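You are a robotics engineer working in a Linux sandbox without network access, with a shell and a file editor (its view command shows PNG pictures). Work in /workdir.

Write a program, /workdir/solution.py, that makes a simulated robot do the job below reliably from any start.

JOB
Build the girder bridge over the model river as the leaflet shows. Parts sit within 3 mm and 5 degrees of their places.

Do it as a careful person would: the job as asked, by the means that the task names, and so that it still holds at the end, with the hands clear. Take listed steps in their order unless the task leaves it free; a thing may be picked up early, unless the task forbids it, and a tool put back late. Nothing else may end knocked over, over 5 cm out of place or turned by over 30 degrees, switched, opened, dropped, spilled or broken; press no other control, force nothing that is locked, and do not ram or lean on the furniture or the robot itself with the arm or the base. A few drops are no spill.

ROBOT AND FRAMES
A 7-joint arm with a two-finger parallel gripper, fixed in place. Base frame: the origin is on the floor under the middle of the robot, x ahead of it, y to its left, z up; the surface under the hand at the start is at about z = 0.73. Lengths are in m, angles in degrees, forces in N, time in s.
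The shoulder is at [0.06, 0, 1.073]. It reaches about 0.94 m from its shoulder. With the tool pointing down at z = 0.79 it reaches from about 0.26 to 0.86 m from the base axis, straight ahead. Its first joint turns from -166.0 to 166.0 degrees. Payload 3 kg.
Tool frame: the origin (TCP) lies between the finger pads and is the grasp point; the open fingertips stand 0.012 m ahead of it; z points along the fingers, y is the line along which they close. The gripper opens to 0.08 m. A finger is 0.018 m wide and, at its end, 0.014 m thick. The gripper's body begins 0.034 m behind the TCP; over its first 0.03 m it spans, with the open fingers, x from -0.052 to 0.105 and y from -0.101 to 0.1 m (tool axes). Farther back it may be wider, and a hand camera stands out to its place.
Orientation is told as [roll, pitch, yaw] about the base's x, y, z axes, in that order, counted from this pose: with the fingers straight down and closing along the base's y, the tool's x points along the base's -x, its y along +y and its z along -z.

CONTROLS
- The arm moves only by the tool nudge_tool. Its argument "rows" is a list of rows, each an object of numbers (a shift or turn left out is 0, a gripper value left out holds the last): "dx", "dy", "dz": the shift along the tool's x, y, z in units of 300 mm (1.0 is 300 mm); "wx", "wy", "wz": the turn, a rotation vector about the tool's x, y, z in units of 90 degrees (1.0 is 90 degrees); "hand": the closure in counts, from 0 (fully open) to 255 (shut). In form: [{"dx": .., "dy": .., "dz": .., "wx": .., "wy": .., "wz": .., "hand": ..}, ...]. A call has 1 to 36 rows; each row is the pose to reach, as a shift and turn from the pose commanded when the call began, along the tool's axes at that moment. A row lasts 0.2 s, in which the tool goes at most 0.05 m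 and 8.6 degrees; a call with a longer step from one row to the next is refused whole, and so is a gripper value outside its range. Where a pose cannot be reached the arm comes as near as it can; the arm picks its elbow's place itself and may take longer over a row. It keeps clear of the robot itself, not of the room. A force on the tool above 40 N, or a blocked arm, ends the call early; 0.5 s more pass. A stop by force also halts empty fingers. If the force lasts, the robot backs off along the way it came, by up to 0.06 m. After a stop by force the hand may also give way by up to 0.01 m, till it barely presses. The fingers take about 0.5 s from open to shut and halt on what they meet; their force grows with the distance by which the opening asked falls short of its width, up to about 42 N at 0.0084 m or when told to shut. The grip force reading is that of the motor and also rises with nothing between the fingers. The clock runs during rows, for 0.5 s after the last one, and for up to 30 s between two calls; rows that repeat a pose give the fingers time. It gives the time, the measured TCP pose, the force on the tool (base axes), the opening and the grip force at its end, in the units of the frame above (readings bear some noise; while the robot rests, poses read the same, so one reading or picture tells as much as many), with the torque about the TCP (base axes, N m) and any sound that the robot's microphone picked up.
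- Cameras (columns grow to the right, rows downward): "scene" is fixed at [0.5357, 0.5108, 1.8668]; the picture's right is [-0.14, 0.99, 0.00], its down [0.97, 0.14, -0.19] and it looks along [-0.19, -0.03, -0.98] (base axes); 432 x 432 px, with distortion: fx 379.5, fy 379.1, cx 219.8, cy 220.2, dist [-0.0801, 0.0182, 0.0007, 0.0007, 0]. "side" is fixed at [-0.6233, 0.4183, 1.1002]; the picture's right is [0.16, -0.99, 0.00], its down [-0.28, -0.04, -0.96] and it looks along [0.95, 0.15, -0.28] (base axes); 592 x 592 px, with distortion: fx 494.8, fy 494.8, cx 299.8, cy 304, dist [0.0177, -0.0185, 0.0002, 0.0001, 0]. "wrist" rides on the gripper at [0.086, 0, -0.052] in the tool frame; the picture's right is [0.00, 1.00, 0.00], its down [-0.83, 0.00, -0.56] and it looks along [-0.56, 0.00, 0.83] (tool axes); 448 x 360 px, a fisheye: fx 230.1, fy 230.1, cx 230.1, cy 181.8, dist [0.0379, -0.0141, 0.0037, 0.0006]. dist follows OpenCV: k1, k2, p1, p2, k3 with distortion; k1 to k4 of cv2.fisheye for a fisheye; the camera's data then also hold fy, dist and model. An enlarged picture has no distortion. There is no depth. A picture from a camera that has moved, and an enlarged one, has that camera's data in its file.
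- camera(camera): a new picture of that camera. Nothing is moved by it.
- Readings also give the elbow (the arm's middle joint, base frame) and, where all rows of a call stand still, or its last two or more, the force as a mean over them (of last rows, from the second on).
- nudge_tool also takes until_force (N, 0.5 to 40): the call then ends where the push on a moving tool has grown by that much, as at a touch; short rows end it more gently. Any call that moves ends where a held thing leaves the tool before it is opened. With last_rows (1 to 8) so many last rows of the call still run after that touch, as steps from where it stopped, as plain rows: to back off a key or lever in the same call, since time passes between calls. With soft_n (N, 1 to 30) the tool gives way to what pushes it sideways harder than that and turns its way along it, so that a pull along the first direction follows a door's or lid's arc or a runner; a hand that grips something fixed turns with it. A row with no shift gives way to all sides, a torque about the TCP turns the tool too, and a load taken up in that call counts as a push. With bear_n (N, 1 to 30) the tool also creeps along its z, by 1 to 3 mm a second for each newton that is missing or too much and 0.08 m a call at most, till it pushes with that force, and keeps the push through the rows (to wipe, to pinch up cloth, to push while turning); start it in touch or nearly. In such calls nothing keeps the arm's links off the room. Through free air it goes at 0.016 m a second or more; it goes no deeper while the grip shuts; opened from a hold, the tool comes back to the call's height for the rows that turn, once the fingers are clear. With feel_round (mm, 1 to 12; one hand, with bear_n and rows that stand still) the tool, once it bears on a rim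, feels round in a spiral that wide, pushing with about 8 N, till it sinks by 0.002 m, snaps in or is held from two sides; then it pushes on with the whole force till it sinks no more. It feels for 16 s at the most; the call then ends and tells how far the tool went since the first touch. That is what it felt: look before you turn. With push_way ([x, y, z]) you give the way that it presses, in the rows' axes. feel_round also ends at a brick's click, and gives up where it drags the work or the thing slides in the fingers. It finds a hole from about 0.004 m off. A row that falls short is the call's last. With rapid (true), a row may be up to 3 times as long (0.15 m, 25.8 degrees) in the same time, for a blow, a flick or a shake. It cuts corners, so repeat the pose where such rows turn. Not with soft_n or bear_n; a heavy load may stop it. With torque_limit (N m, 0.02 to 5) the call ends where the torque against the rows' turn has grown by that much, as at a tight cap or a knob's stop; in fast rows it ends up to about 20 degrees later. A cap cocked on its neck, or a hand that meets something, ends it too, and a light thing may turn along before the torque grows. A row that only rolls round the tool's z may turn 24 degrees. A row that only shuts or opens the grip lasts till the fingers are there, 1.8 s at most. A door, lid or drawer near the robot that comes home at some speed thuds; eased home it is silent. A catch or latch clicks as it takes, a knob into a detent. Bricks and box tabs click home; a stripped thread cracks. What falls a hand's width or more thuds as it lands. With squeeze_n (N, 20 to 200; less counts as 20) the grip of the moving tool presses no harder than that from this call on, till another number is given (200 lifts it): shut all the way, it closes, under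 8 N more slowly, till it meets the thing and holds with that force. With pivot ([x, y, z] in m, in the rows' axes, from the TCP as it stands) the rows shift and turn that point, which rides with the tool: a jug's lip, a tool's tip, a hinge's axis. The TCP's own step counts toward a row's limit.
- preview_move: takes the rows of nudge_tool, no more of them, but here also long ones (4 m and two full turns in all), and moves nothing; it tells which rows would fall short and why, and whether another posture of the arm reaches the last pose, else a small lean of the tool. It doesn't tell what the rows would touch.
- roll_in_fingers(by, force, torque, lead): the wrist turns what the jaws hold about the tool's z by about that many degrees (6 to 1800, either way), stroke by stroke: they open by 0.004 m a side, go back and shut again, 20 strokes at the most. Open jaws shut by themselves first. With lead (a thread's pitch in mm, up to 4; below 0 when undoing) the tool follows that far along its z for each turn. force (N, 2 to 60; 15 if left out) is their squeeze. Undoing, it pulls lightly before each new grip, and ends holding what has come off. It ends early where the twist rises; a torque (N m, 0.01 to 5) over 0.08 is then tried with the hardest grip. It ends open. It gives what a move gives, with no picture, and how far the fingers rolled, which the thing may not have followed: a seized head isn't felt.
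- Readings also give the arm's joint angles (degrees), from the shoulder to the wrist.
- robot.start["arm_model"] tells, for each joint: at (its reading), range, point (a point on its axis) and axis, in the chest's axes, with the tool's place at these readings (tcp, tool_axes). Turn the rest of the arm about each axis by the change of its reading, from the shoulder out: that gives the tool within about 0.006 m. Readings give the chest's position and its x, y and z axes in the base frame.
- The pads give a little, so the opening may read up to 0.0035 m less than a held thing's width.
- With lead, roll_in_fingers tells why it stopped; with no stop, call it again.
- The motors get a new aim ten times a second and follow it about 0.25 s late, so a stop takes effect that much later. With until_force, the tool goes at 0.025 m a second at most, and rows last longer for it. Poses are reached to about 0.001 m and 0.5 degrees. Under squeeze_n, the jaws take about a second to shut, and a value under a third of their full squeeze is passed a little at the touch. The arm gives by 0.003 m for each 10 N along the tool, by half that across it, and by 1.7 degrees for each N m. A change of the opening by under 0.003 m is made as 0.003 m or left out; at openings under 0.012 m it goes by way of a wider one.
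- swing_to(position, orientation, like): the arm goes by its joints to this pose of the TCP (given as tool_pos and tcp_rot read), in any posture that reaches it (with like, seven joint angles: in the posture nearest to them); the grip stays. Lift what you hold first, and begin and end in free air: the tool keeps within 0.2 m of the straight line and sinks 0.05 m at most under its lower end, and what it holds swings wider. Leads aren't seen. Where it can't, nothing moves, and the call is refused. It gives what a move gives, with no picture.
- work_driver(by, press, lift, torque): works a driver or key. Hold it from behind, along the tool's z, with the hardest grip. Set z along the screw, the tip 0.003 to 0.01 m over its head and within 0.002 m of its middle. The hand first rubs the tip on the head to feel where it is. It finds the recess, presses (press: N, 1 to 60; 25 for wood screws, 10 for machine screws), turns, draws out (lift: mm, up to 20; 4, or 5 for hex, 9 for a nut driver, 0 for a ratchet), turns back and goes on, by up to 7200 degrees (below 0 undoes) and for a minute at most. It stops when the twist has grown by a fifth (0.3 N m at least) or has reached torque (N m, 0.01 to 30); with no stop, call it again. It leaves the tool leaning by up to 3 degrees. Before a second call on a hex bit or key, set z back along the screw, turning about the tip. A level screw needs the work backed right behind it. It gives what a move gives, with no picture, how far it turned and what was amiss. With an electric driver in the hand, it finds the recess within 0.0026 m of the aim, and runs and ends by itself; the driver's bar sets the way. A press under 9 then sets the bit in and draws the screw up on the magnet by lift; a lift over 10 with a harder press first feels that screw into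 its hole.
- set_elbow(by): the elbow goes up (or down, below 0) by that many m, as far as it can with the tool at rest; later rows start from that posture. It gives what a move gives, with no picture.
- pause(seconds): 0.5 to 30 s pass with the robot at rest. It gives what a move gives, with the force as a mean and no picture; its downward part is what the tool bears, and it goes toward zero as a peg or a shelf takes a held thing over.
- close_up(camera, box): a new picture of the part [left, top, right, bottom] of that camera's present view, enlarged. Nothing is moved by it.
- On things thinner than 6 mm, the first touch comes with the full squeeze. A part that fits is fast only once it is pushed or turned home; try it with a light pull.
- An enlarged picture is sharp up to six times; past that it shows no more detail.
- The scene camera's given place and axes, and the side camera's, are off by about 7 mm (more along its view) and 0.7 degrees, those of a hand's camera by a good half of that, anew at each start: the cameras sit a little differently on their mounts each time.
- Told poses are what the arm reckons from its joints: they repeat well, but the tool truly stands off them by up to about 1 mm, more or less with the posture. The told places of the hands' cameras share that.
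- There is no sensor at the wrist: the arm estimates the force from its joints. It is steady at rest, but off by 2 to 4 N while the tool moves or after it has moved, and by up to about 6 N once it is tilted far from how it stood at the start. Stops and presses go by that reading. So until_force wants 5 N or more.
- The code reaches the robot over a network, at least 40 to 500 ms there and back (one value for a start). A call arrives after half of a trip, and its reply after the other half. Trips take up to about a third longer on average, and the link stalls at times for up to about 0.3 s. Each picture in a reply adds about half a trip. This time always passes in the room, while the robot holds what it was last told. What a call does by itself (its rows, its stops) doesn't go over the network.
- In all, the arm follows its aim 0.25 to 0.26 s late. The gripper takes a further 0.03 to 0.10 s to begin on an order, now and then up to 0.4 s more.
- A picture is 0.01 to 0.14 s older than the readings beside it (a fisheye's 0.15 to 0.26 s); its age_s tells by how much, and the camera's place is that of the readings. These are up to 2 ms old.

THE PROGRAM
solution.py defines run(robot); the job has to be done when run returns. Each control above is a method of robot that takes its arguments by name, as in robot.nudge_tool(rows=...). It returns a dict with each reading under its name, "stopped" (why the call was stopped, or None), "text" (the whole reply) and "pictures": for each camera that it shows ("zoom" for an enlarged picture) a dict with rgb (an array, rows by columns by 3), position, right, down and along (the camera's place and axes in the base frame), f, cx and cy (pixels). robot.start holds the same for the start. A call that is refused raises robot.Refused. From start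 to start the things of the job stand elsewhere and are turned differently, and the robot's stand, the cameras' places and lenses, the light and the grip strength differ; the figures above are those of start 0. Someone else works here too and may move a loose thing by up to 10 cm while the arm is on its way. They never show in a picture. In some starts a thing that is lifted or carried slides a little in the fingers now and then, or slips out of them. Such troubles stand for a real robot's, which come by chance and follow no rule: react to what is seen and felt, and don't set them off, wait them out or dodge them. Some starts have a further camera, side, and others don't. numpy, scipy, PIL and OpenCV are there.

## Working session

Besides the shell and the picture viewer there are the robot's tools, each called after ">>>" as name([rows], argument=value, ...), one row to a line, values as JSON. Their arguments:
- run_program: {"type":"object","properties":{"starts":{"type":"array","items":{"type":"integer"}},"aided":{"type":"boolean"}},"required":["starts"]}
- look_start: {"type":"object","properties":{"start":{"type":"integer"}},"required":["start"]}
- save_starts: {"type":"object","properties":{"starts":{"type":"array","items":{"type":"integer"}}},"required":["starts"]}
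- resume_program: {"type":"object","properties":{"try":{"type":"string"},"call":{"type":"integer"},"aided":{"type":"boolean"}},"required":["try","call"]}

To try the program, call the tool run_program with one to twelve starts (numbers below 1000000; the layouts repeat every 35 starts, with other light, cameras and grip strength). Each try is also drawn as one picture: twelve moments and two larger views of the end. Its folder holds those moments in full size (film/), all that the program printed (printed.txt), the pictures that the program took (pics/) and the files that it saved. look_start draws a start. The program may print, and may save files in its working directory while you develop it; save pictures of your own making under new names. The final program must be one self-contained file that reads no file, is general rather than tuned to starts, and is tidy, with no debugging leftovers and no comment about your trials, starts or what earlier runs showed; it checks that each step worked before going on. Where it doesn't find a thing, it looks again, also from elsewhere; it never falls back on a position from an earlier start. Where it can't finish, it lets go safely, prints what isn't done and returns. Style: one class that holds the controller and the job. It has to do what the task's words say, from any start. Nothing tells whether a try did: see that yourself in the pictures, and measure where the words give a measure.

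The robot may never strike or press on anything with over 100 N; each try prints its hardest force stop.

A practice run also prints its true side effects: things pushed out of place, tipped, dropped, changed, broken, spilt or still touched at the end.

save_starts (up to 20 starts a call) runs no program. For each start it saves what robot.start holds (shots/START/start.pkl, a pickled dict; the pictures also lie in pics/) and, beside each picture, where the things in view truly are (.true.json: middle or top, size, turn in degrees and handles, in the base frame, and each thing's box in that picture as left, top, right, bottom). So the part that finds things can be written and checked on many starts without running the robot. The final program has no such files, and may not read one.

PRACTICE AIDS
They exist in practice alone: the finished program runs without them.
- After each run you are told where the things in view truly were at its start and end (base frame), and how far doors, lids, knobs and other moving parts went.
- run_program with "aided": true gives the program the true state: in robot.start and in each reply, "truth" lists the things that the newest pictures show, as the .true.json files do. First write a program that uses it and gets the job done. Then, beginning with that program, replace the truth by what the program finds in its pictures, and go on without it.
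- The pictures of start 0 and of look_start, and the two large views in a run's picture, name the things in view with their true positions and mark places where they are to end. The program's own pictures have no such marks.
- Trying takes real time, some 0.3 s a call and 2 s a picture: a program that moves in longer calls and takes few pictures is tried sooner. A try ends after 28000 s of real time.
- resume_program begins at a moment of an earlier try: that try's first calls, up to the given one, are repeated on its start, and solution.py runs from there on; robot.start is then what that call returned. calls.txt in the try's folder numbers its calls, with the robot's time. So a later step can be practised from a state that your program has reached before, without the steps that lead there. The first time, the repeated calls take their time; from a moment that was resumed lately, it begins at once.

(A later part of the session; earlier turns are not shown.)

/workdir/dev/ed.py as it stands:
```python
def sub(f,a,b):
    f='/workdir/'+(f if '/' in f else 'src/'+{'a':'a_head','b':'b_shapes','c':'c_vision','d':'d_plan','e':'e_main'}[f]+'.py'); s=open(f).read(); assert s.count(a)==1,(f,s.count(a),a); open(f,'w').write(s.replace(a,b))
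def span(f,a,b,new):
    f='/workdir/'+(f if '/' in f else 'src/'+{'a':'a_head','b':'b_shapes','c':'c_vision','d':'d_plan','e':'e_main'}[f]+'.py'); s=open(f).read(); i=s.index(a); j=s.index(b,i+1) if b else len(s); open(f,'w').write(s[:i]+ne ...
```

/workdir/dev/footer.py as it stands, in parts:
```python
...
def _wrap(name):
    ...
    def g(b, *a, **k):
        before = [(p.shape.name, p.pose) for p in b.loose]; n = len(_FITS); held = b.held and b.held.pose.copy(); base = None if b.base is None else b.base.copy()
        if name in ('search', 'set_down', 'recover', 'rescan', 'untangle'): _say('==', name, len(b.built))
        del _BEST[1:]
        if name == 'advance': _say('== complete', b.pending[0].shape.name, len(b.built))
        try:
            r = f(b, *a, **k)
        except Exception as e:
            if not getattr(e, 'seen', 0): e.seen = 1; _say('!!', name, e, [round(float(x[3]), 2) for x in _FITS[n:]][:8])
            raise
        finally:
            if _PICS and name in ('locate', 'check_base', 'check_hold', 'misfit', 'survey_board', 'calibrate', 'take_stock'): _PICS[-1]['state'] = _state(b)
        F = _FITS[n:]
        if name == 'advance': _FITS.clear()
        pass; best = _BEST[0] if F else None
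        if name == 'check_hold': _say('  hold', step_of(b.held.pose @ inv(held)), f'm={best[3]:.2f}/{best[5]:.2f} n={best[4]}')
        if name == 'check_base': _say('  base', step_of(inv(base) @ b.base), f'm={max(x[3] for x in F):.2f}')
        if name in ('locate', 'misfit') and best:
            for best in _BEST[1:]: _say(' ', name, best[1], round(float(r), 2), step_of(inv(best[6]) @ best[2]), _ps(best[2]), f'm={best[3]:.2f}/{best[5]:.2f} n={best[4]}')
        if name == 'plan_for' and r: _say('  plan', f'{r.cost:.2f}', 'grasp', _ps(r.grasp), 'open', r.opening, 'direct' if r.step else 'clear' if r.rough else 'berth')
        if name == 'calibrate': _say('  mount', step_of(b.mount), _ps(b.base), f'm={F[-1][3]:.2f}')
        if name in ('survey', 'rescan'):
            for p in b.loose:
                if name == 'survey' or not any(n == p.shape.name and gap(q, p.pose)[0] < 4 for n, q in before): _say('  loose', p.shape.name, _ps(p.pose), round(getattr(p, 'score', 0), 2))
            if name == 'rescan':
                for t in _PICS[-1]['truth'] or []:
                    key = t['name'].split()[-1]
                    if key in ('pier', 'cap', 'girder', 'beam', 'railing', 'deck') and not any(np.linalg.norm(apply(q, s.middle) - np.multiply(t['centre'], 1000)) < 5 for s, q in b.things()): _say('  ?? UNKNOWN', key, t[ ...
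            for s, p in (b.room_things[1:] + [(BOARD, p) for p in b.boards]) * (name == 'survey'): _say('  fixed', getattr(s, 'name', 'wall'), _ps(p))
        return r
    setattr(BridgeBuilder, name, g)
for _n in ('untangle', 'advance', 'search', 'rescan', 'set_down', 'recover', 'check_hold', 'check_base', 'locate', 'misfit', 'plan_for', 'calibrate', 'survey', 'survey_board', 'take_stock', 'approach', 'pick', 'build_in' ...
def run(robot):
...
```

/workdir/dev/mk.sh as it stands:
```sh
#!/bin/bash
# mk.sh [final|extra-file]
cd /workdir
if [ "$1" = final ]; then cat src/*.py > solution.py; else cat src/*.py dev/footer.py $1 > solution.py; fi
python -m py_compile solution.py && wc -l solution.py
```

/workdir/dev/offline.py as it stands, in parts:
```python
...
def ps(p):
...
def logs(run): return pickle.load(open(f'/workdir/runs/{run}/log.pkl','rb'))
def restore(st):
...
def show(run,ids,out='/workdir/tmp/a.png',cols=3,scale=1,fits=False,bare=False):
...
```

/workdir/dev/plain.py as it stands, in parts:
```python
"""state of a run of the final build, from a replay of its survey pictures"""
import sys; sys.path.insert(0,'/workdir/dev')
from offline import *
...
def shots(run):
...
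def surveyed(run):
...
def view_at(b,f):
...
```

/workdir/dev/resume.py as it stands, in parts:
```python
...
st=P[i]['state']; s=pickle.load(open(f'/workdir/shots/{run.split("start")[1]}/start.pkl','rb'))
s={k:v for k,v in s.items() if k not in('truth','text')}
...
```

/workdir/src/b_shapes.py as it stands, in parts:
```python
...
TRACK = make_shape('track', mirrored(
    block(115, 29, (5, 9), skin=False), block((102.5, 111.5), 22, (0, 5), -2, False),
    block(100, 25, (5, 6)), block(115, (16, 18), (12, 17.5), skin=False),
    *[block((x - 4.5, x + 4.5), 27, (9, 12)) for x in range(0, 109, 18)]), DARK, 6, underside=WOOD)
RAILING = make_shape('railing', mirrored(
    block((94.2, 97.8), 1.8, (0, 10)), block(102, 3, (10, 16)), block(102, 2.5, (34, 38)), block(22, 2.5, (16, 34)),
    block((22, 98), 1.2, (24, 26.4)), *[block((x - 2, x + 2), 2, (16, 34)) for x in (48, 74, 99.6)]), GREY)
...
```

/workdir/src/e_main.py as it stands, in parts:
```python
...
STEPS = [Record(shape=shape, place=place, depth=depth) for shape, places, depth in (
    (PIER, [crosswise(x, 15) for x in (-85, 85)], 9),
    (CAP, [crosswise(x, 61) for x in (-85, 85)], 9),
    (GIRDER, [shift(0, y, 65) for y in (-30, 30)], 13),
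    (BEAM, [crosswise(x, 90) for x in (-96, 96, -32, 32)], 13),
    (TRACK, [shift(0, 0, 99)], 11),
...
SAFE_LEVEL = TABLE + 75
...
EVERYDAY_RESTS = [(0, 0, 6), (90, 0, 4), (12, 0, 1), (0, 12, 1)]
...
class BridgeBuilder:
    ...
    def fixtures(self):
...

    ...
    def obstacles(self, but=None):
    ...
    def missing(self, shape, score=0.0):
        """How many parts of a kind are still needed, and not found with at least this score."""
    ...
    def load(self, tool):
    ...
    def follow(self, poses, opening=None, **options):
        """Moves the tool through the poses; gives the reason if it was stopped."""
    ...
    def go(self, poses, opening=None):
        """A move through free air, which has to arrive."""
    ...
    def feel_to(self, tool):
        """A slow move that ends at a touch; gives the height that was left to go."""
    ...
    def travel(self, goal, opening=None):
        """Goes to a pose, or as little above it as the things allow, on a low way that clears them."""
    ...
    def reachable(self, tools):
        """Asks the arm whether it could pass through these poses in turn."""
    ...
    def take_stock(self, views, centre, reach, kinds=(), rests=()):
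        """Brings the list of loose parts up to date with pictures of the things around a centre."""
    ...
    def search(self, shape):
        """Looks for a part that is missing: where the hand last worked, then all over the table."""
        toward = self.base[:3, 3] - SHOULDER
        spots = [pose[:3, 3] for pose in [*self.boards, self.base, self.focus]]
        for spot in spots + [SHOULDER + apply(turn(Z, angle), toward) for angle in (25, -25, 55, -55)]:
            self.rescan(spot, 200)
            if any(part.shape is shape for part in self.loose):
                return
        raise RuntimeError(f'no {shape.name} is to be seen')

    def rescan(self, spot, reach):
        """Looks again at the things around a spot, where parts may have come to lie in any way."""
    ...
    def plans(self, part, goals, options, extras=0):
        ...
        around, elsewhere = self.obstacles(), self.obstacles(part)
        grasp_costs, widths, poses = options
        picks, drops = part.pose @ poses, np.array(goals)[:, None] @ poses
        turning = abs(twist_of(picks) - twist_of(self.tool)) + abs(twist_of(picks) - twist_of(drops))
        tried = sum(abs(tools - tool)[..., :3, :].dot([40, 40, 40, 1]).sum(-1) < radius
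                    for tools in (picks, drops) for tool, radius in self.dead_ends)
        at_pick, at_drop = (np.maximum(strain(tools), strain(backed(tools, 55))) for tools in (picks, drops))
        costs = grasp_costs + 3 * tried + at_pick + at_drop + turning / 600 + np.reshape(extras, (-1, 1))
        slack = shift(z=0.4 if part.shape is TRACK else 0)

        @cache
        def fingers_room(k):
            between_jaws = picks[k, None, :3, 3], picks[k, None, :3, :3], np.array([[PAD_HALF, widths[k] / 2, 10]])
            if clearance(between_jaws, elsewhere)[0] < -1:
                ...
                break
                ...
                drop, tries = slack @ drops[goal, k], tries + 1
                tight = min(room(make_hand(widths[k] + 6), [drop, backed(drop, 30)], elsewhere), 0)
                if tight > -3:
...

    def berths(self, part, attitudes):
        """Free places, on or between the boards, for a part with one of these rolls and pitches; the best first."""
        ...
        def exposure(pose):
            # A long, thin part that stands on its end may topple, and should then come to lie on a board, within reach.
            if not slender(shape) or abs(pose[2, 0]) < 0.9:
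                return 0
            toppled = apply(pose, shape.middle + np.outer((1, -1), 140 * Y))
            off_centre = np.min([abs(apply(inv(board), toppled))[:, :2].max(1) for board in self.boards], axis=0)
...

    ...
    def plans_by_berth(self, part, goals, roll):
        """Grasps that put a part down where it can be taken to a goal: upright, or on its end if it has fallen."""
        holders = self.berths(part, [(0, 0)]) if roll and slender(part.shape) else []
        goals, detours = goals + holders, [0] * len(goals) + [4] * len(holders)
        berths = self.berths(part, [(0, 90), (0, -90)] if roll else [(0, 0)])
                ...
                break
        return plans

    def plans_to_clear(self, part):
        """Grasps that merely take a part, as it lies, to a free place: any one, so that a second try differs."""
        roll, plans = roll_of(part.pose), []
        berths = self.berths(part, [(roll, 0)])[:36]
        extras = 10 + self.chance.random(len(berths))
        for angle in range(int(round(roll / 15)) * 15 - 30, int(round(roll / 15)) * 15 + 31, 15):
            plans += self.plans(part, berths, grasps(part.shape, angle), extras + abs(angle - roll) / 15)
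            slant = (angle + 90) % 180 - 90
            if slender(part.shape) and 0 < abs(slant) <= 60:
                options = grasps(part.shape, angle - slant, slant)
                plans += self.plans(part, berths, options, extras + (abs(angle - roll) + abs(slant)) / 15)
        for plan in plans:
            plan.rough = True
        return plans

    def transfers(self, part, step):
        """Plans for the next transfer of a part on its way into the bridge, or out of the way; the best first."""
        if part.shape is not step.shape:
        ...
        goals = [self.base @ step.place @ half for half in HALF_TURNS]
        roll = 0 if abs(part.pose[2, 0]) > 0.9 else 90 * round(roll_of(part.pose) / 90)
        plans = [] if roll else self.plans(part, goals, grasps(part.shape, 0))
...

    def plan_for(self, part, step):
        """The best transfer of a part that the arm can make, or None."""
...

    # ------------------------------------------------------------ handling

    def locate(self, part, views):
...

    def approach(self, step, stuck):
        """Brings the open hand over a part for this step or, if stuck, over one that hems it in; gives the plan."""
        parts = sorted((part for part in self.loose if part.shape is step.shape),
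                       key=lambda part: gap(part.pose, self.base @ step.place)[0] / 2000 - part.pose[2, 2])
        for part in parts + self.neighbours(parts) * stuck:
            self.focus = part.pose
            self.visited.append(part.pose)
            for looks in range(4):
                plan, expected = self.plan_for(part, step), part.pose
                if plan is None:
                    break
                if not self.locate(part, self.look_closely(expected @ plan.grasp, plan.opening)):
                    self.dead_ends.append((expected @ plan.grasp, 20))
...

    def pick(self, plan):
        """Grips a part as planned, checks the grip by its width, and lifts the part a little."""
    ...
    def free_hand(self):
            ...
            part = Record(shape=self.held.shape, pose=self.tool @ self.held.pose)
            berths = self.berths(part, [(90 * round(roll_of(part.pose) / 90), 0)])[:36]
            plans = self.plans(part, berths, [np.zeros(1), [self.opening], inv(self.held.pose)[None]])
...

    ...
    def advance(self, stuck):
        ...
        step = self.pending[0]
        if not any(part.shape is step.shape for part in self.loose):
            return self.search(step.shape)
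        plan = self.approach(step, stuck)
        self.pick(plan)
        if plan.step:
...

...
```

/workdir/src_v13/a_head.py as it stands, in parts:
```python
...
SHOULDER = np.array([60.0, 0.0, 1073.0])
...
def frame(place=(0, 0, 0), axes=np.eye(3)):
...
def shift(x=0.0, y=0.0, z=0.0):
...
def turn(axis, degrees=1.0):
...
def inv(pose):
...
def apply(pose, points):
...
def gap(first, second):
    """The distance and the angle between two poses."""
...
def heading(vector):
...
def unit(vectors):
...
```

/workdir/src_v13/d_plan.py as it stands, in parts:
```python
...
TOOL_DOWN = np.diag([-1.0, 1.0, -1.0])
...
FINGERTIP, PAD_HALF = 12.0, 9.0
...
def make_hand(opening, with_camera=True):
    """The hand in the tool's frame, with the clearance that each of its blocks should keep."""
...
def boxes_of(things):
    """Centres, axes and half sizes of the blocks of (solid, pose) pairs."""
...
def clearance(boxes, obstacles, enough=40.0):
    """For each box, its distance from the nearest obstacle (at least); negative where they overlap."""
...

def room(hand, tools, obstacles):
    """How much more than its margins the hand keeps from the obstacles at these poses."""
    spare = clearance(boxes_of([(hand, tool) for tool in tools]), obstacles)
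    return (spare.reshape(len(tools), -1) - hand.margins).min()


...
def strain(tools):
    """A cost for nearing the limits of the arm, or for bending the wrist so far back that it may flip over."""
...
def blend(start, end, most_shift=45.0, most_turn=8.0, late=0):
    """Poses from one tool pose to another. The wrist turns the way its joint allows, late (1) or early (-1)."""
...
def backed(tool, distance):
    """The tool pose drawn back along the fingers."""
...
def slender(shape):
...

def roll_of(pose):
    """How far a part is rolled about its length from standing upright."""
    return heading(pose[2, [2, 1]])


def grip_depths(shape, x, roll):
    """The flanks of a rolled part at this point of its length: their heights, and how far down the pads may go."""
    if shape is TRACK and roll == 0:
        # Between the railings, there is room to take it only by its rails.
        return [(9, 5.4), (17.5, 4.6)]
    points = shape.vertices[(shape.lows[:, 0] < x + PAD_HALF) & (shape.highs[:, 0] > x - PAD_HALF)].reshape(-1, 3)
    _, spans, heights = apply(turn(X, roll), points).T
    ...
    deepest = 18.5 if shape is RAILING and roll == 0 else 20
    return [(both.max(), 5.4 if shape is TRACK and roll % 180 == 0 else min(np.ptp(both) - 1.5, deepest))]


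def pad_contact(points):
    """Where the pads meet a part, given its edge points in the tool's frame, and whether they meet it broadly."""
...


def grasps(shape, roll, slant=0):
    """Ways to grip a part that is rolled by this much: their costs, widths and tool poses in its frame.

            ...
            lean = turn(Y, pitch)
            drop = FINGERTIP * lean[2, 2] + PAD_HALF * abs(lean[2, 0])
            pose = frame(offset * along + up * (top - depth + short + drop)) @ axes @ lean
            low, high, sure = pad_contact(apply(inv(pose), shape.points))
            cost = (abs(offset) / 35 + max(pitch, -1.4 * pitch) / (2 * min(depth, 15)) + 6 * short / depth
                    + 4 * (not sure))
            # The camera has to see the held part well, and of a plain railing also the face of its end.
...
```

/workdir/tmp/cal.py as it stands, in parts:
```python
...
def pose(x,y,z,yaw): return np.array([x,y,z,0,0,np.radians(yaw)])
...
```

>>> resume_program(try="051_start2020", call=302, aided=true)

```text
start 2020: the program ran to its end; ended at 920 s after 171 calls; force stops 0; side effects: none; picture: runs/053_start2020/film.png
truly, at the start (base frame, m): river base middle [0.432, 0.451, 0.742], turned 27.0 degrees; stone pier middle [0.26, 0.614, 0.765], turned 111.0 degrees; pier cap middle [0.051, 0.628, 0.746], turned 142.0 degrees; plate girder middle [0.261, 0.749, 0.757], turned -40.0 degrees; cross beam middle [0.128, 0.555, 0.748], turned 130.0 degrees; cross beam middle [0.17, 0.67, 0.748], turned -168.0 degrees; bridge railing middle [0.234, 0.717, 0.758], turned -40.0 degrees; stone pier middle [0.634, 0.076, 0.765], turned 44.0 degrees; pier cap middle [0.541, 0.132, 0.746], turned 101.0 degrees; plate girder middle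 [0.708, 0.328, 0.757], turned -47.0 degrees; cross beam middle [0.489, 0.2, 0.748], turned 114.0 degrees; cross beam middle [0.673, 0.116, 0.747], turned -128.0 degrees; bridge railing middle [0.677, 0.299, 0.758], turned -47.0 degrees; track deck middle [0.63, 0.255, 0.747], turned -47.0 degrees; bridge parts board middle [0.187, 0.66, 0.743], turned -40.0 degrees; bridge deck board middle [0.623, 0.249, 0.743], turned -47.0 degrees
truly, at the end (base frame, m): river base middle [0.432, 0.451, 0.742], turned 27.0 degrees; stone pier middle [0.356, 0.413, 0.773], turned -153.0 degrees; pier cap middle [0.508, 0.489, 0.8], turned -153.0 degrees; plate girder middle [0.418, 0.479, 0.815], turned 27.0 degrees; cross beam middle [0.402, 0.439, 0.831], turned 27.0 degrees; cross beam middle [0.516, 0.497, 0.831], turned -152.0 degrees; bridge railing middle [0.234, 0.717, 0.758], turned -40.0 degrees; stone pier middle [0.508, 0.489, 0.773], turned 27.0 degrees; pier cap middle [0.356, 0.412, 0.8], turned -153.0 degrees; plate girder middle [0.445, 0.425, 0.815], turned -153.0 degrees; cross beam middle [0.345, 0.41, 0.831], turned -153.0 degrees; cross beam middle [0.459, 0.468, 0.831], turned -153.0 degrees; bridge railing middle [0.677, 0.299, 0.758], turned -47.0 degrees; track deck middle [0.43, 0.454, 0.838], turned 27.0 degrees; bridge parts board middle [0.187, 0.66, 0.743], turned -40.0 degrees; bridge leaflet middle [0.665, 0.714, 0.863], turned -39.0 degrees
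Trouble: the fingers did not close on the track.
Trouble: no cross beam is to be seen.
Stopped: 'dev: far enough'.
Not built in: railing, railing.
```

```bash
cd /workdir; grep -vE "^\[ *[0-9]+\]   #" runs/053_start2020/log.txt | cut -c1-190 | head -70; grep -n -B4 "did not close" runs/053_start2020/log.txt | cut -c1-220
```

```text
[  336] == rescan 10
[  346]   base [0.2 -0.5 1.3 -0.1 -0.1 0.1] m=0.62
[  346]   misfit cross beam 0.31 [0.3 -0.1 0.8 -0.4 0 0.2] [346.4 407 822.6][-0.3 0 116.8] m=0.71/0.40 n=447
[  347]   misfit cross beam 0.22 [0.1 -0.6 0 -1.7 0.4 0.1] [518.6 493.2 821.6][-1.7 0.4 116.8] m=0.71/0.40 n=461
[  347]   misfit cross beam 0.36 [-0.5 0 0.9 -0.5 0.2 0.2] [403.8 434.9 822.5][-0.5 0.2 116.8] m=0.72/0.40 n=447
[  347]   misfit cross beam 0.26 [-0.4 -0.4 0.5 -0.7 0.1 0.3] [461.4 463.9 822.2][-0.7 0.1 116.9] m=0.71/0.39 n=443
[  348]   misfit track inf [-18.1 -1 5 1.4 0.2 -0.1] [416.5 440.7 835.7][1.4 0.2 26.6] m=0.20/-0.01 n=1426
[  358]   loose track [497 306.8 754.8][-177.1 1.8 175.8] 0.6
[  358] == complete track 10
[  373]   plan 19.19 grasp [-14 0 -4.5][0 -30 180] open 72.0 berth
[  380]   locate track 1.0 [-0.3 1.1 -0.6 0.6 -0.9 0.2] [497.3 307.9 755.4][-176.5 2.8 175.7] m=0.56/0.07 n=463
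[  386] == set_down 10
[  391]   hold [-1.4 0 0.8 0.1 0 0] m=0.74/0.03 n=169
[  397]   hold [-3.4 0 2.4 0.5 0.5 0.2] m=0.60/0.02 n=170
[  402] == complete track 10
[  402]   plan 7.44 grasp [0 0 27.8][180 -30 0] open 50.0 direct
[  409]   locate track 1.0 [-6.4 1.1 -1.4 0.5 0.4 0.2] [538 274.3 854.6][168.4 89.6 90.9] m=0.69/0.21 n=1236
[  410]   plan 7.44 grasp [0 0 27.8][180 -30 0] open 50.0 direct
[  415]   locate track 1.0 [-0.2 0 -0.4 -0.1 0.3 0] [537.9 274.6 854.7][172.4 89.5 95.1] m=0.70/0.19 n=1263
[  419] !! pick the fingers did not close on the track []
[  419] == recover 10
[  421] == rescan 10
[  434]   base [0 0 0 0 0 -0.1] m=0.40
[  434]   misfit cross beam 1.52 [3.9 0.1 1.7 0 0 0.1] [344.4 410.3 823.3][0 0 116.6] m=0.71/0.39 n=441
[  441]   base [0.3 0.1 0.1 0.1 0 -0.1] m=0.45
[  442]   misfit cross beam 1.23 [3 0.2 1.5 0.2 0.5 0.2] [345 409.8 823.2][0.2 0.4 116.6] m=0.74/0.41 n=453
[  442]   misfit cross beam 1.58 [4.4 -0.5 0.6 -1.8 0 0.8] [517 496.7 822.3][-1.8 -0.1 117.2] m=0.66/0.36 n=463
[  448]   base [0.5 1.5 0.2 -0.2 -0.1 0.3] m=0.38
[  449]   misfit cross beam 0.44 [0.9 0 0.8 -0.6 0.3 0] [517.3 495.7 822.8][-0.7 0.4 116.7] m=0.71/0.35 n=406
[  449]   misfit cross beam 0.98 [2.2 0.8 1.3 -0.5 0 -0.1] [401.7 438.9 823.2][-0.6 0.1 116.6] m=0.72/0.39 n=444
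[  449]   misfit cross beam 0.88 [2 0.7 1.2 -1 0.3 -0.3] [459.1 467.5 823.1][-1 0.4 116.4] m=0.64/0.31 n=444
[  449]   misfit cross beam 1.06 [2.4 0.9 1.5 0 0 -0.1] [344.4 410.2 823.3][-0.1 0.1 116.6] m=0.71/0.39 n=437
[  456]   base [-0.5 -1.4 -0.4 0.2 0.1 -0.3] m=0.44
[  456]   misfit cross beam 1.23 [3 0.4 1.4 0.6 0.4 0.2] [344.8 409.8 822.9][0.7 0.3 116.6] m=0.74/0.39 n=415
[  546]   loose track [524.2 366.7 793.3][19.1 -26.3 107.1] 0.48
[  546]   ?? UNKNOWN beam [0.516, 0.498, 0.832] -153.0 0
[  546]   ?? UNKNOWN beam [0.345, 0.411, 0.832] -153.0 0
[  546]   ?? UNKNOWN beam [0.459, 0.469, 0.832] -153.0 0
[  546] == complete cross beam 9
[  546] == search 9
[  546] == rescan 9
[  604]   ?? UNKNOWN beam [0.516, 0.498, 0.832] -153.0 0
[  604]   ?? UNKNOWN beam [0.345, 0.411, 0.832] -153.0 0
[  604]   ?? UNKNOWN beam [0.459, 0.469, 0.832] -153.0 0
[  604] == rescan 9
[  637]   ?? UNKNOWN beam [0.516, 0.498, 0.832] -153.0 0
[  637]   ?? UNKNOWN beam [0.345, 0.411, 0.832] -153.0 0
[  637]   ?? UNKNOWN beam [0.459, 0.469, 0.832] -153.0 0
[  637] == rescan 9
[  651]   base [-0.4 3.4 0.5 -0.1 0 0.4] m=0.40
[  651]   misfit cross beam 0.3 [-0.3 -0.3 0.8 -1.9 0.1 0.3] [516.5 496.2 822.8][-1.9 0.1 117.1] m=0.68/0.38 n=461
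[  651]   misfit cross beam 0.56 [0.3 0.1 1.5 -0.5 0.2 -0.2] [401.7 438.7 823.4][-0.5 0.2 116.7] m=0.73/0.40 n=452
[  651]   misfit cross beam 0.52 [-0.2 0.1 1.4 -1.2 0.5 -0.5] [459 467.3 823.4][-1.2 0.5 116.4] m=0.64/0.30 n=445
[  652]   misfit cross beam 0.56 [0.6 0 1.4 -0.2 0.1 -0.2] [344.7 410.1 823.4][-0.3 0.1 116.7] m=0.72/0.41 n=449
[  720] == rescan 10
[  746]   base [-0.3 0.6 0.2 0 0 -0.2] m=0.47
[  746]   misfit cross beam 0.38 [-0.4 -1.2 -0.3 -1.7 0.4 0.4] [517.1 496.5 821.8][-1.7 0.4 117] m=0.70/0.39 n=459
[  746]   misfit cross beam 0.18 [-0.3 -0.1 0.4 -0.6 0.1 0] [401.6 438.8 822.5][-0.6 0.1 116.7] m=0.76/0.42 n=445
[  747]   misfit cross beam 0.24 [-0.4 -0.4 0.3 -0.9 0.6 -0.3] [459.1 467.5 822.4][-0.9 0.6 116.4] m=0.66/0.33 n=443
[  747]   misfit cross beam 0.24 [-0.3 0.1 0.6 -0.1 0.2 0.1] [344.3 410 822.7][-0.1 0.2 116.7] m=0.74/0.42 n=444
[  748]   misfit track inf [5.9 0.2 3.7 0.6 1.8 0.4] [435.2 456.1 834.8][0.6 1.8 27.1] m=0.20/-0.01 n=1440
[  815] == rescan 10
[  862] == rescan 10
[  881] == rescan 10
[  890] == rescan 10
[  902] !! search no cross beam is to be seen [0.67, 0.0, 0.0, 0.53, 0.0, 0.17, 0.0, 0.53]
[  902] == recover 10
[  903] == rescan 10
[  916]   base [0.2 0.2 0.1 0 0 0] m=0.47
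[  916]   misfit cross beam 0.36 [-0.5 -1 0 -1.9 0.2 0.5] [517 496.7 822.2][-1.8 0.2 117.1] m=0.68/0.37 n=460
51-[  415]   locate track 1.0 [-0.2 0 -0.4 -0.1 0.3 0] [537.9 274.6 854.7][172.4 89.5 95.1] m=0.70/0.19 n=1263
52-[  416]   #43 nudge 2 [] t=566.8 [553.2 209.5 877.1] [-0.6, -60.1, 103.2] e [-0.6 0.2 -0.6 0.1 0.2 -0.3] F [-1 -2 -2] w 50.1 q [25 -12 123 72 72 -147] 
53-[  418]   #44 nudge 5 ['until'] t=569.3 [544.9 247.6 854.5] [0.1, -60.5, 102.6] e [-0.9 0 -0.4 0.1 -0.1 -0.2] F [1 -2 -1] w 50.1 q [28 -11 123 77 69 -148] 
54-[  419]   #45 nudge 2 ['squee'] t=570.9 [544.7 247.7 854.3] [0.2, -60.5, 102.6] e [-0.8 0.1 -0.2 0 -0.1 -0.2] F [1 -2 -1] w 0.0 q [28 -11 123 77 69 -148] 
55:[  419] !! pick the fingers did not close on the track []
```

```bash
cd /workdir; cat > tmp/e4.py <<'E'
import sys; sys.path.insert(0,'/workdir/dev')
from ed import *
sub('d','''    if shape is TRACK and roll == 0:
        # Between the railings, there is room to take it only by its rails.
        return [(9, 5.4), (17.5, 4.6)]
''','''    if shape is TRACK and roll % 180 == 0:
        # Over the girders there is room only for a shallow grip, and between the railings only for one by the rails.
        return [(-5, 9)] if roll else [(9, 8), (9, 5.4), (17.5, 4.6)]
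''')
sub('d','''    return [(both.max(), 5.4 if shape is TRACK and roll % 180 == 0 else min(np.ptp(both) - 1.5, deepest))]''','''    return [(both.max(), min(np.ptp(both) - 1.5, deepest))]''')
sub('d','''                    + 4 * (not sure))''','''                    + (9 if shape is TRACK else 4) * (not sure))''')
sub('e','''            if not slender(shape) or abs(pose[2, 0]) < 0.9:
                return 0
            toppled = apply(pose, shape.middle + np.outer((1, -1), 140 * Y))''','''            if shape.high[0] < 100 or abs(pose[2, 0]) < 0.9:
                return 0
            toppled = apply(pose, shape.middle + np.outer((140, -140), Y if slender(shape) else Z))''')
sub('e','''            if any(part.shape is shape for part in self.loose):
                return
        raise RuntimeError(f'no {shape.name} is to be seen')''','''            if not self.missing(shape) or any(part.shape is shape for part in self.loose):
                return
        raise RuntimeError(f'no {shape.name} is to be seen')''')
E
python tmp/e4.py; cat > tmp/p4.py <<'E'
import sys; sys.path.insert(0,'/workdir/dev')
from plain import *
run='051_start2020'; st=surveyed(run); st['built']=[(s.shape.name,s.place) for s in STEPS[:10]]; st['loose']=[l for l in st['loose'] if l[0]=='railing']
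b=restore(st); part=Record(shape=TRACK,pose=frame((498.9,306,753.5),Rotation.from_euler('xyz',(-178,3,176),degrees=True).as_matrix()),score=.6,merit=.1); b.loose.append(part)
for n in range(4):
    t0=time.time(); p=b.plan_for(part,STEPS[10]); print(round(float(p.cost),1),p.rough,p.opening,ps(p.grasp),ps(p.goal),bool(p.step),f'{time.time()-t0:.0f}s')
    if p.step: break
    part.pose=p.goal
E
cat > tmp/p5.py <<'E'
import sys; sys.path.insert(0,'/workdir/dev')
from plain import *
run='051_start2027'; st=surveyed(run); st['built']=[(s.shape.name,s.place) for s in STEPS[:11]]; st['loose']=[l for l in st['loose'] if l[0]=='railing' and l[1][0,3]<300]
b=restore(st); S=[f for c,f in shots(run) if c>=301]; views=[view_at(b,f) for f in S[:2]]
b.take_stock(views,np.array([480,400,730]),200,[RAILING],EVERYDAY_RESTS); part=[p for p in b.loose if p.pose[0,3]>300][0]; print(ps(part.pose),'on base',ps(inv(b.base)@part.pose),len(b.transfers(part,STEPS[11])))
st['loose']=[(p.shape.name,p.pose) for p in b.loose]; pickle.dump(st,open('tmp/st2027.pkl','wb'))
P,_=logs('049_start1099'); i=max(k for k in range(len(P)) if 'state' in P[k] and P[k]['where']=='look'); st=P[i]['state']; pickle.dump(st,open('tmp/st1099.pkl','wb')); b=restore(st)
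print([(p.shape.name,ps(p.pose),ps(inv(b.base)@p.pose)) for p in b.loose], len(b.built))
ids=[k for k in range(len(P)) if P[k]['where']=='look'][-60:]
ids=sorted(ids,key=lambda k:np.linalg.norm(P[k]['tool'][:2,3]-(466,318)))[:2]
show('049_start1099',ids,cols=2)
E
export OMP_NUM_THREADS=1; timeout 500 python tmp/p4.py > tmp/o1 2>&1 & timeout 500 python tmp/p5.py > tmp/o2 2>&1; wait; cat tmp/o1 tmp/o2
```

```text
12.2 False 72.0 [-14.  -0.  -1.][-0. 40. -0.] [625.  238.6 852.8][ 121.   90. -135.] False 78s
6.4 False 72.0 [-56.    0.   15.9][180.  30. 180.] [432.1 450.  829.4][  -0.   -0. -153.] True 1s
[495.8 379.4 740.3][  95.   -2. -108.] on base [  -0.7 -141.9   10.1][  95.   -2. -161.] 0
[('cross beam', '[472.4 310.8 736. ][  90.    0. -135.]', '[ -91.9 -105.7    5.5][ 90.   0. 172.]'), ('track', '[697.7 148.4 734.8][  0.   2. -50.]', '[ -84.1 -383.3    4.4][   0.    2. -103.]'), ('railing', '[679.7 292.9 738.5][ -0.  -0. -52.]', '[  19.8 -281.2    8. ][  -0.   -0. -104.]'), ('railing', '[213.1 779.6 737.2][ -0.   0. -47.]', '[123.  385.1   6.4][ -0.   0. -99.]')] 9
```

View /workdir/tmp/a.png

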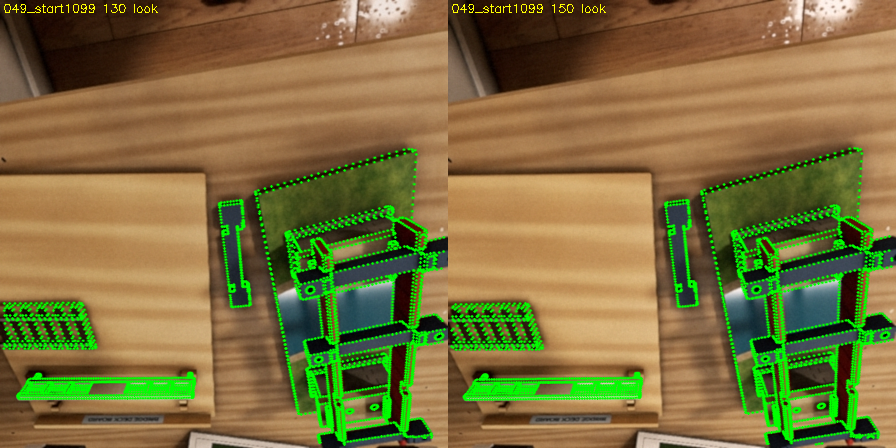

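```bash
cd /workdir; cat > tmp/e5.py <<'E'
import sys; sys.path.insert(0,'/workdir/dev')
from ed import *
sub('d','[(9, 8), (9, 5.4), (17.5, 4.6)]','[(9, 8.3), (9, 5.4), (17.5, 4.6)]')
sub('d','''def room(hand, tools, obstacles):
    """How much more than its margins the hand keeps from the obstacles at these poses."""
    spare = clearance(boxes_of([(hand, tool) for tool in tools]), obstacles)
    return (spare.reshape(len(tools), -1) - hand.margins).min()
''','''def rooms(hand, tools, obstacles):
    """How much more than its margins the hand keeps from the obstacles at each of these poses."""
    spare = clearance(boxes_of([(hand, tool) for tool in tools]), obstacles)
    return (spare.reshape(len(tools), -1) - hand.margins).min(1)


def room(hand, tools, obstacles):
    return rooms(hand, tools, obstacles).min()
''')
sub('d','''def roll_of(pose):
    """How far a part is rolled about its length from standing upright."""
    return heading(pose[2, [2, 1]])
''','''def lengthy(shape):
    return slender(shape) or shape is TRACK


def roll_of(pose):
    """How far a part is rolled about its length from standing upright."""
    return heading(pose[2, [2, 1]])


def square_roll_of(pose):
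    return 90 * round(roll_of(pose) / 90)
''')
sub('d','''def grasps(shape, roll, slant=0):''','''def presses(shape, pose):
    """Ways to set the closed fingertips on top of a lying part: their costs and tool poses."""
    points, options = apply(pose, shape.points), []
    for share, yaw, pitch in product((0, 0.3, -0.3, 0.6, -0.6), range(0, 360, 20), (0, 20, -20, 35)):
        spot = apply(pose, shape.skin.mean(0) + X * share * shape.high)
        spot[2] = points[np.argsort(np.linalg.norm((points - spot)[:, :2], axis=1))[:30], 2].max()
        lean = turn(Y, pitch)
        tool = frame(spot + Z * tip_depth(lean)) @ turn(Z, yaw) @ frame(axes=TOOL_DOWN) @ lean
        options.append((3 * abs(share) + abs(pitch) / 20, tool))
    return [np.array(column) for column in zip(*options)]


def grasps(shape, roll, slant=0):''')
sub('d','''def pad_contact(points):''','''def tip_depth(lean):
    """How far the fingertips reach below the TCP when the tool is pitched like this."""
    return FINGERTIP * lean[2, 2] + PAD_HALF * abs(lean[2, 0])


def pad_contact(points):''')
sub('d','''            drop = FINGERTIP * lean[2, 2] + PAD_HALF * abs(lean[2, 0])
            pose = frame(offset * along + up * (top - depth + short + drop)) @ axes @ lean''','''            pose = frame(offset * along + up * (top - depth + short + tip_depth(lean))) @ axes @ lean''')
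sub('e','''        slack = shift(z=0.4 if part.shape is TRACK else 0)
''','''        slack, play = (shift(z=0.4), 0) if part.shape is TRACK else (shift(), 6)
''')
sub('e','make_hand(widths[k] + 6), [drop','make_hand(widths[k] + play), [drop')
sub('e','if shape.high[0] < 100 or abs(pose[2, 0]) < 0.9:','if not lengthy(shape) or abs(pose[2, 0]) < 0.9:')
sub('e','''        holders = self.berths(part, [(0, 0)]) if roll and slender(part.shape) else []
        goals, detours = goals + holders, [0] * len(goals) + [4] * len(holders)''','''        stopovers = self.berths(part, [(0, 0)])[:12] if roll and lengthy(part.shape) else []
        goals, detours = goals + stopovers, [0] * len(goals) + [4] * len(stopovers)''')
sub('e','roll = 0 if abs(part.pose[2, 0]) > 0.9 else 90 * round(roll_of(part.pose) / 90)','roll = 0 if abs(part.pose[2, 0]) > 0.9 else square_roll_of(part.pose)')
sub('e','[(90 * round(roll_of(part.pose) / 90), 0)]','[(square_roll_of(part.pose), 0)]')
sub('e','''    # ------------------------------------------------------------ handling
''','''    def ways_out(self, part):
        """Level shifts that a part is free to make on the table; first those that leave it easiest to grip."""
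        shape, around, middle = part.shape, self.obstacles(part), apply(part.pose, part.shape.middle)
        corners = np.vstack([apply(pose, fixture.vertices[0]) for fixture, pose in self.fixtures()])
        known_table = cv2.convexHull(np.float32([*corners, middle])[:, :2].copy())
        costs, widths, grips = grasps(shape, square_roll_of(part.pose))
        hand, good, ways = make_hand(widths.max() + 10), np.argsort(costs)[:80], []
        for angle in range(0, 360, 15):
            eases = []
            for way in np.outer(range(15, 136, 15), turn(Z, angle)[:3, 0]):
                pose = frame(way + 2 * Z) @ part.pose
                if (clearance(boxes_of([(shape, pose)]), around).min() < -1
                        or cv2.pointPolygonTest(known_table, (middle + way)[:2].tolist(), True) < -15):
                    break
                tools = pose @ grips[good]
                eases.append((np.minimum(rooms(hand, tools, around), 0) - costs[good] - strain(tools)).max())
                if len(eases) > 1:
                    ways.append((len(eases) / 4 - sum(eases[-2:]) + self.chance.random(), way))
        return [way for _, way in sorted(ways, key=lambda option: option[0])]

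    def stroke_for(self, part):
        """The first and the last tool pose of a stroke that draws a low part into the open, or None."""
        around, (costs, tools) = self.obstacles(part), presses(part.shape, part.pose)
        costs = costs + strain(tools) + 100 * (rooms(make_hand(0), tools, around) < 0)
        tools = [tools[k] for k in np.argsort(costs)[:30] if costs[k] < 15 and tools[k, 2, 3] < SAFE_LEVEL]
        for way, tool in product(self.ways_out(part)[:20], tools):
            stroke = [frame(share * way) @ tool for share in np.linspace(0, 1, 5)]
            if room(make_hand(0), stroke, around) > 0 and strain(stroke[-1]) < 15 and self.reachable(stroke[::4]):
                return stroke[::4]
        return None

    # ------------------------------------------------------------ handling
''')
sub('e','''        """Brings the open hand over a part for this step or, if stuck, over one that hems it in; gives the plan."""
        parts = sorted((part for part in self.loose if part.shape is step.shape),
                       key=lambda part: gap(part.pose, self.base @ step.place)[0] / 2000 - part.pose[2, 2])
        for part''','''        """Brings the open hand over one of the parts or, if stuck, over one that hems them in; gives the plan or None."""
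        for part''')
sub('e','def approach(self, step, stuck):','def approach(self, parts, step, stuck):')
sub('e','''                    return plan
        raise RuntimeError(f'there is no way to grip the {step.shape.name}')
''','''                    return plan
        return None

    def draw_out(self, part):
        """Slides a part that lies too cramped to be gripped, with the closed fingertips on top of it."""
        stroke = self.stroke_for(part)
        if stroke is None:
            raise RuntimeError(f'there is no way to get at the {part.shape.name}')
        first, last = stroke
        self.focus = last
        self.travel(backed(first, 50), 0)
        self.go(blend(self.tool, backed(first, 25)))
        if not 1.5 < self.feel_to(shift(z=-12) @ first) < 20:
            raise RuntimeError(f'the fingertips did not come down on the {part.shape.name}')
        self.follow(blend(self.tool, last @ inv(first) @ self.tool, 6), bear_n=8, push_way=(-self.tool[2, :3]).tolist())
        self.go(blend(self.tool, backed(self.tool, 40), 14))
        part.pose = last @ inv(first) @ part.pose
        self.rescan(part.pose[:3, 3], 200)
''')
sub('e','''        if not any(part.shape is step.shape for part in self.loose):
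            return self.search(step.shape)
        plan = self.approach(step, stuck)
        self.pick(plan)''','''        parts = sorted((part for part in self.loose if part.shape is step.shape),
                       key=lambda part: gap(part.pose, self.base @ step.place)[0] / 2000 - part.pose[2, 2])
        if not parts:
            return self.search(step.shape)
        plan = self.approach(parts, step, stuck)
        if plan is None and stuck:
            return self.draw_out(parts[self.chance.integers(len(parts))])
        if plan is None:
            raise RuntimeError(f'there is no way to grip the {step.shape.name}')
        self.pick(plan)''')
sub('e','''        for spot in spots + [SHOULDER + apply(turn(Z, angle), toward) for angle in (25, -25, 55, -55)]:
            self.rescan(spot, 200)
''','''        spots += [SHOULDER + apply(turn(Z, angle), toward) for angle in (25, -25, 55, -55)]
        for aside, spot in product((0, 50, -50), spots):
            self.rescan(spot + aside * unit(toward * (1, 1, 0)), 200)
''')
sub('e',"raise RuntimeError(f'no {shape.name} is to be seen')","raise LookupError(f'no {shape.name} is to be seen')")
sub('dev/footer.py',"'approach', 'pick',","'approach', 'draw_out', 'pick',")
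sub('dev/footer.py',"('search', 'set_down', 'recover', 'rescan', 'untangle')","('search', 'set_down', 'recover', 'rescan', 'untangle', 'draw_out')")
E
python tmp/e5.py; python dev/unused.py; cat > tmp/p6.py <<'E'
import sys; sys.path.insert(0,'/workdir/dev')
from plain import *
for name in ('2027','1099'):
    b=restore(pickle.load(open(f'tmp/st{name}.pkl','rb'))); step=b.pending[0]
    part=min((p for p in b.loose if p.shape is step.shape),key=lambda p:gap(p.pose,b.base)[0]); t0=time.time()
    first,last=b.stroke_for(part); print(name,ps(first),ps(last),'on base',(inv(b.base)@first)[:3,3].round(),(inv(b.base)@last)[:3,3].round(),f'{time.time()-t0:.0f}s')
    part.pose=last@inv(first)@part.pose; p=b.plan_for(part,step); print('   then',p and (round(float(p.cost),1),p.rough,ps(p.grasp)),f'{time.time()-t0:.0f}s')
E
export OMP_NUM_THREADS=1; timeout 500 python tmp/p4.py > tmp/o1 2>&1 & timeout 500 python tmp/p6.py > tmp/o2 2>&1; wait; cat tmp/o1 tmp/o2
```

```text
unused ['__init__']
unread fields set()
[(1524, 122)]
no doc ['__init__', 'fingers_room', 'exposure', 'seated']
13.5 False 72.0 [-14.  -0.  -1.][-0. 40. -0.] [625.  238.6 852.8][ 121.   90. -135.] False 49s
7.6 False 72.0 [-28.    0.   15.6][180.  30. 180.] [549.8 178.7 738. ][  0.   0. 103.] False 10s
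1.0 False 72.0 [ 0.   0.  15.6][180.   0. 180.] [432.1 450.  829.4][  -0.   -0. -153.] True 1s
Traceback (most recent call last):
  File "/workdir/tmp/p6.py", line 6, in <module>
    first,last=b.stroke_for(part); print(name,ps(first),ps(last),'on base',(inv(b.base)@first)[:3,3].round(),(inv(b.base)@last)[:3,3].round(),f'{time.time()-t0:.0f}s')
    ^^^^^^^^^^
TypeError: cannot unpack non-iterable NoneType object
```

```bash
cd /workdir; cat > tmp/p7.py <<'E'
import sys; sys.path.insert(0,'/workdir/dev')
from plain import *
for name in ('2027','1099'):
    b=restore(pickle.load(open(f'tmp/st{name}.pkl','rb'))); step=b.pending[0]
    part=min((p for p in b.loose if p.shape is step.shape),key=lambda p:gap(p.pose,b.base)[0]); t0=time.time()
    around=b.obstacles(part); W=b.ways_out(part); print(name,len(W),[(b.base[:3,:3].T@w).round()[:2].tolist() for w in W[:8]],time.time()-t0)
    print(' clear',clearance(boxes_of([(part.shape,shift(z=2)@part.pose)]),around).round(1))
    costs,tools=presses(part.shape,part.pose); r=rooms(make_hand(0),tools,around); print(' rooms',np.percentile(r,(10,50,90,100)),(r>0).sum(),tools[:,2,3].min(),np.sort(costs+strain(tools)+100*(r<0))[:30].round(1))
E
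python tmp/p7.py
```

```text
2027 0 [] 0.5473675727844238
 clear [-3.9 -1.7  2.5 17.7  8.5 12.2 16.6  8.6  8.6  8.6  8.6  8.6  8.6]
 rooms [-39.34 -24.54  10.63  27.64] 59 778.4332126462905 [0.9 0.9 1.  1.  1.  1.  1.8 1.8 1.8 1.8 1.8 1.8 1.8 1.8 1.8 1.9 1.9 1.9 1.9 1.9 1.9 1.9 1.9 2.5 2.6 2.6 2.6 2.6 2.7 2.7]
1099 31 [[-104.0, 14.0], [-89.0, 12.0], [-55.0, 23.0], [-74.0, 10.0], [-42.0, 17.0], [-59.0, 8.0], [-45.0, 6.0], [-30.0, -4.0]] 1.4298968315124512
 clear [1.8 1.7 1.7 2.3 1.8 2.3 1.6 2.3]
 rooms [-48.06 -27.92   0.57  11.36] 42 753.8323928090508 [1.  1.  1.8 1.9 1.9 1.9 1.9 2.1 2.3 2.6 2.6 2.6 2.8 2.8 2.8 2.8 2.8 2.8 3.1 3.2 3.2 3.6 3.6 3.6 3.9 4.  4.  4.  4.1 4.8]
```

```bash
cd /workdir; python - <<'E'
import sys; sys.path.insert(0,'/workdir/dev')
from plain import *
st=pickle.load(open('tmp/st2027.pkl','rb')); print([(n,ps(p)) for n,p in st['loose']],len(st['built']))
b=restore(st); print(len(b.built),b.pending[0].shape.name)
part=min((p for p in b.loose if p.shape is RAILING),key=lambda p:gap(p.pose,b.base)[0]); print(ps(part.pose), RAILING.skin.mean(0))
E
```

```text
[('railing', '[495.8 379.4 740.3][  95.   -2. -108.]'), ('railing', '[460.  384.1 730.5][-1.  2. 72.]')] 11
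11 railing
[460.  384.1 730.5][-1.  2. 72.] [ 0.    0.   24.04]
```

```bash
cd /workdir; python - <<'E'
import sys; sys.path.insert(0,'/workdir/dev')
from plain import *
st=pickle.load(open('tmp/st2027.pkl','rb')); st['loose']=st['loose'][:1]; pickle.dump(st,open('tmp/st2027.pkl','wb'))
from ed import *
sub('e','"""Brings the open hand over one of the parts or, if stuck, over one that hems them in; gives the plan or None."""','"""Brings the open hand over one of the parts or, if stuck, over one that hems them in; gives the plan."""')
E
python tmp/p7.py; python tmp/p6.py; python dev/unused.py; dev/mk.sh dev/res2027.py
```

```text
2027 71 [[44.0, -61.0], [53.0, -73.0], [27.0, -70.0], [6.0, -60.0], [82.0, -66.0], [22.0, -56.0], [-9.0, -59.0], [-134.0, -15.0]] 2.5970280170440674
 clear [5.4 6.2 3.1 2.8 5.9 4.4 5.3 8.8 5.4 4.  4.5 3.4 3.6]
 rooms [-42.56 -21.15   5.98  13.23] 63 751.7610329688922 [0.  0.  0.  0.9 0.9 0.9 1.  1.  1.  1.  1.8 1.8 1.8 1.8 1.8 1.8 1.8 1.8 1.9 1.9 1.9 1.9 1.9 1.9 1.9 1.9 2.2 2.5 2.6 2.6]
1099 31 [[-104.0, 14.0], [-89.0, 12.0], [-55.0, 23.0], [-74.0, 10.0], [-42.0, 17.0], [-59.0, 8.0], [-45.0, 6.0], [-30.0, -4.0]] 1.5695888996124268
 clear [1.8 1.7 1.7 2.3 1.8 2.3 1.6 2.3]
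 rooms [-48.06 -27.92   0.57  11.36] 42 753.8323928090508 [1.  1.  1.8 1.9 1.9 1.9 1.9 2.1 2.3 2.6 2.6 2.6 2.8 2.8 2.8 2.8 2.8 2.8 3.1 3.2 3.2 3.6 3.6 3.6 3.9 4.  4.  4.  4.1 4.8]
2027 [473.  386.5 754.2][180.   0. -20.] [548.  386.5 754.2][180.   0. -20.] on base [  -8. -119.   24.] [  36. -180.   24.] 2s
   then (11.3, True, '[ 0.  10.5 24. ][90.  0.  0.]') 5s
1099 [466.7 316.7 756.5][180.  20. -40.] [392.4 242.4 756.5][180.  20. -40.] on base [-91. -98.  26.] [-195.  -84.   26.] 2s
   then (10.2, True, '[0.  7.5 7. ][90.  0.  0.]') 46s
unused ['__init__']
unread fields set()
[]
no doc ['__init__', 'fingers_room', 'exposure', 'seated']
1885 solution.py
```

>>> resume_program(try="051_start2027", call=301, aided=true)

```text
start 2027: the program ran to its end; ended at 854 s after 213 calls; force stops 1, the hardest at 40 N; side effects: none; picture: runs/054_start2027/film.png
truly, at the start (base frame, m): river base middle [0.382, 0.464, 0.742], turned 54.0 degrees; stone pier middle [-0.019, 0.701, 0.764], turned -176.0 degrees; pier cap middle [0.076, 0.643, 0.746], turned -50.0 degrees; plate girder middle [0.258, 0.759, 0.757], turned -50.0 degrees; cross beam middle [0.145, 0.709, 0.748], turned 59.0 degrees; cross beam middle [0.218, 0.599, 0.748], turned 165.0 degrees; bridge railing middle [0.226, 0.732, 0.758], turned -50.0 degrees; stone pier middle [0.594, 0.135, 0.765], turned -50.0 degrees; pier cap middle [0.519, 0.164, 0.746], turned -81.0 degrees; plate girder middle [0.697, 0.347, 0.757], turned -50.0 degrees; cross beam middle [0.51, 0.237, 0.748], turned -50.0 degrees; cross beam middle [0.477, 0.277, 0.748], turned -50.0 degrees; bridge railing middle [0.664, 0.32, 0.758], turned -50.0 degrees; track deck middle [0.614, 0.279, 0.747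], turned -50.0 degrees; bridge deck board middle [0.607, 0.273, 0.743], turned -50.0 degrees
truly, at the end (base frame, m): river base middle [0.382, 0.464, 0.742], turned 54.0 degrees; stone pier middle [0.432, 0.533, 0.773], turned -126.0 degrees; pier cap middle [0.433, 0.532, 0.8], turned -126.0 degrees; plate girder middle [0.358, 0.482, 0.815], turned -126.0 degrees; cross beam middle [0.401, 0.49, 0.831], turned 54.0 degrees; cross beam middle [0.44, 0.541, 0.831], turned -126.0 degrees; bridge railing middle [0.42, 0.437, 0.85], turned -126.0 degrees; stone pier middle [0.331, 0.396, 0.773], turned 53.0 degrees; pier cap middle [0.332, 0.396, 0.8], turned 54.0 degrees; plate girder middle [0.407, 0.447, 0.815], turned -126.0 degrees; cross beam middle [0.364, 0.439, 0.831], turned 54.0 degrees; cross beam middle [0.326, 0.387, 0.831], turned 54.0 degrees; bridge railing middle [0.347, 0.49, 0.85], turned 54.0 degrees; track deck middle [0.382, 0.463, 0.838], turned -126.0 degrees; bridge leaflet middle [0.705, 0.68, 0.863], turned -61.0 degrees; bridge parts board middle [0.17, 0.684, 0.743], turned -50.0 degrees
Trouble: there is no way to grip the railing.
Trouble: there is no way to grip the railing.
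Trouble: the railing is not where it was.
The bridge is built.
```

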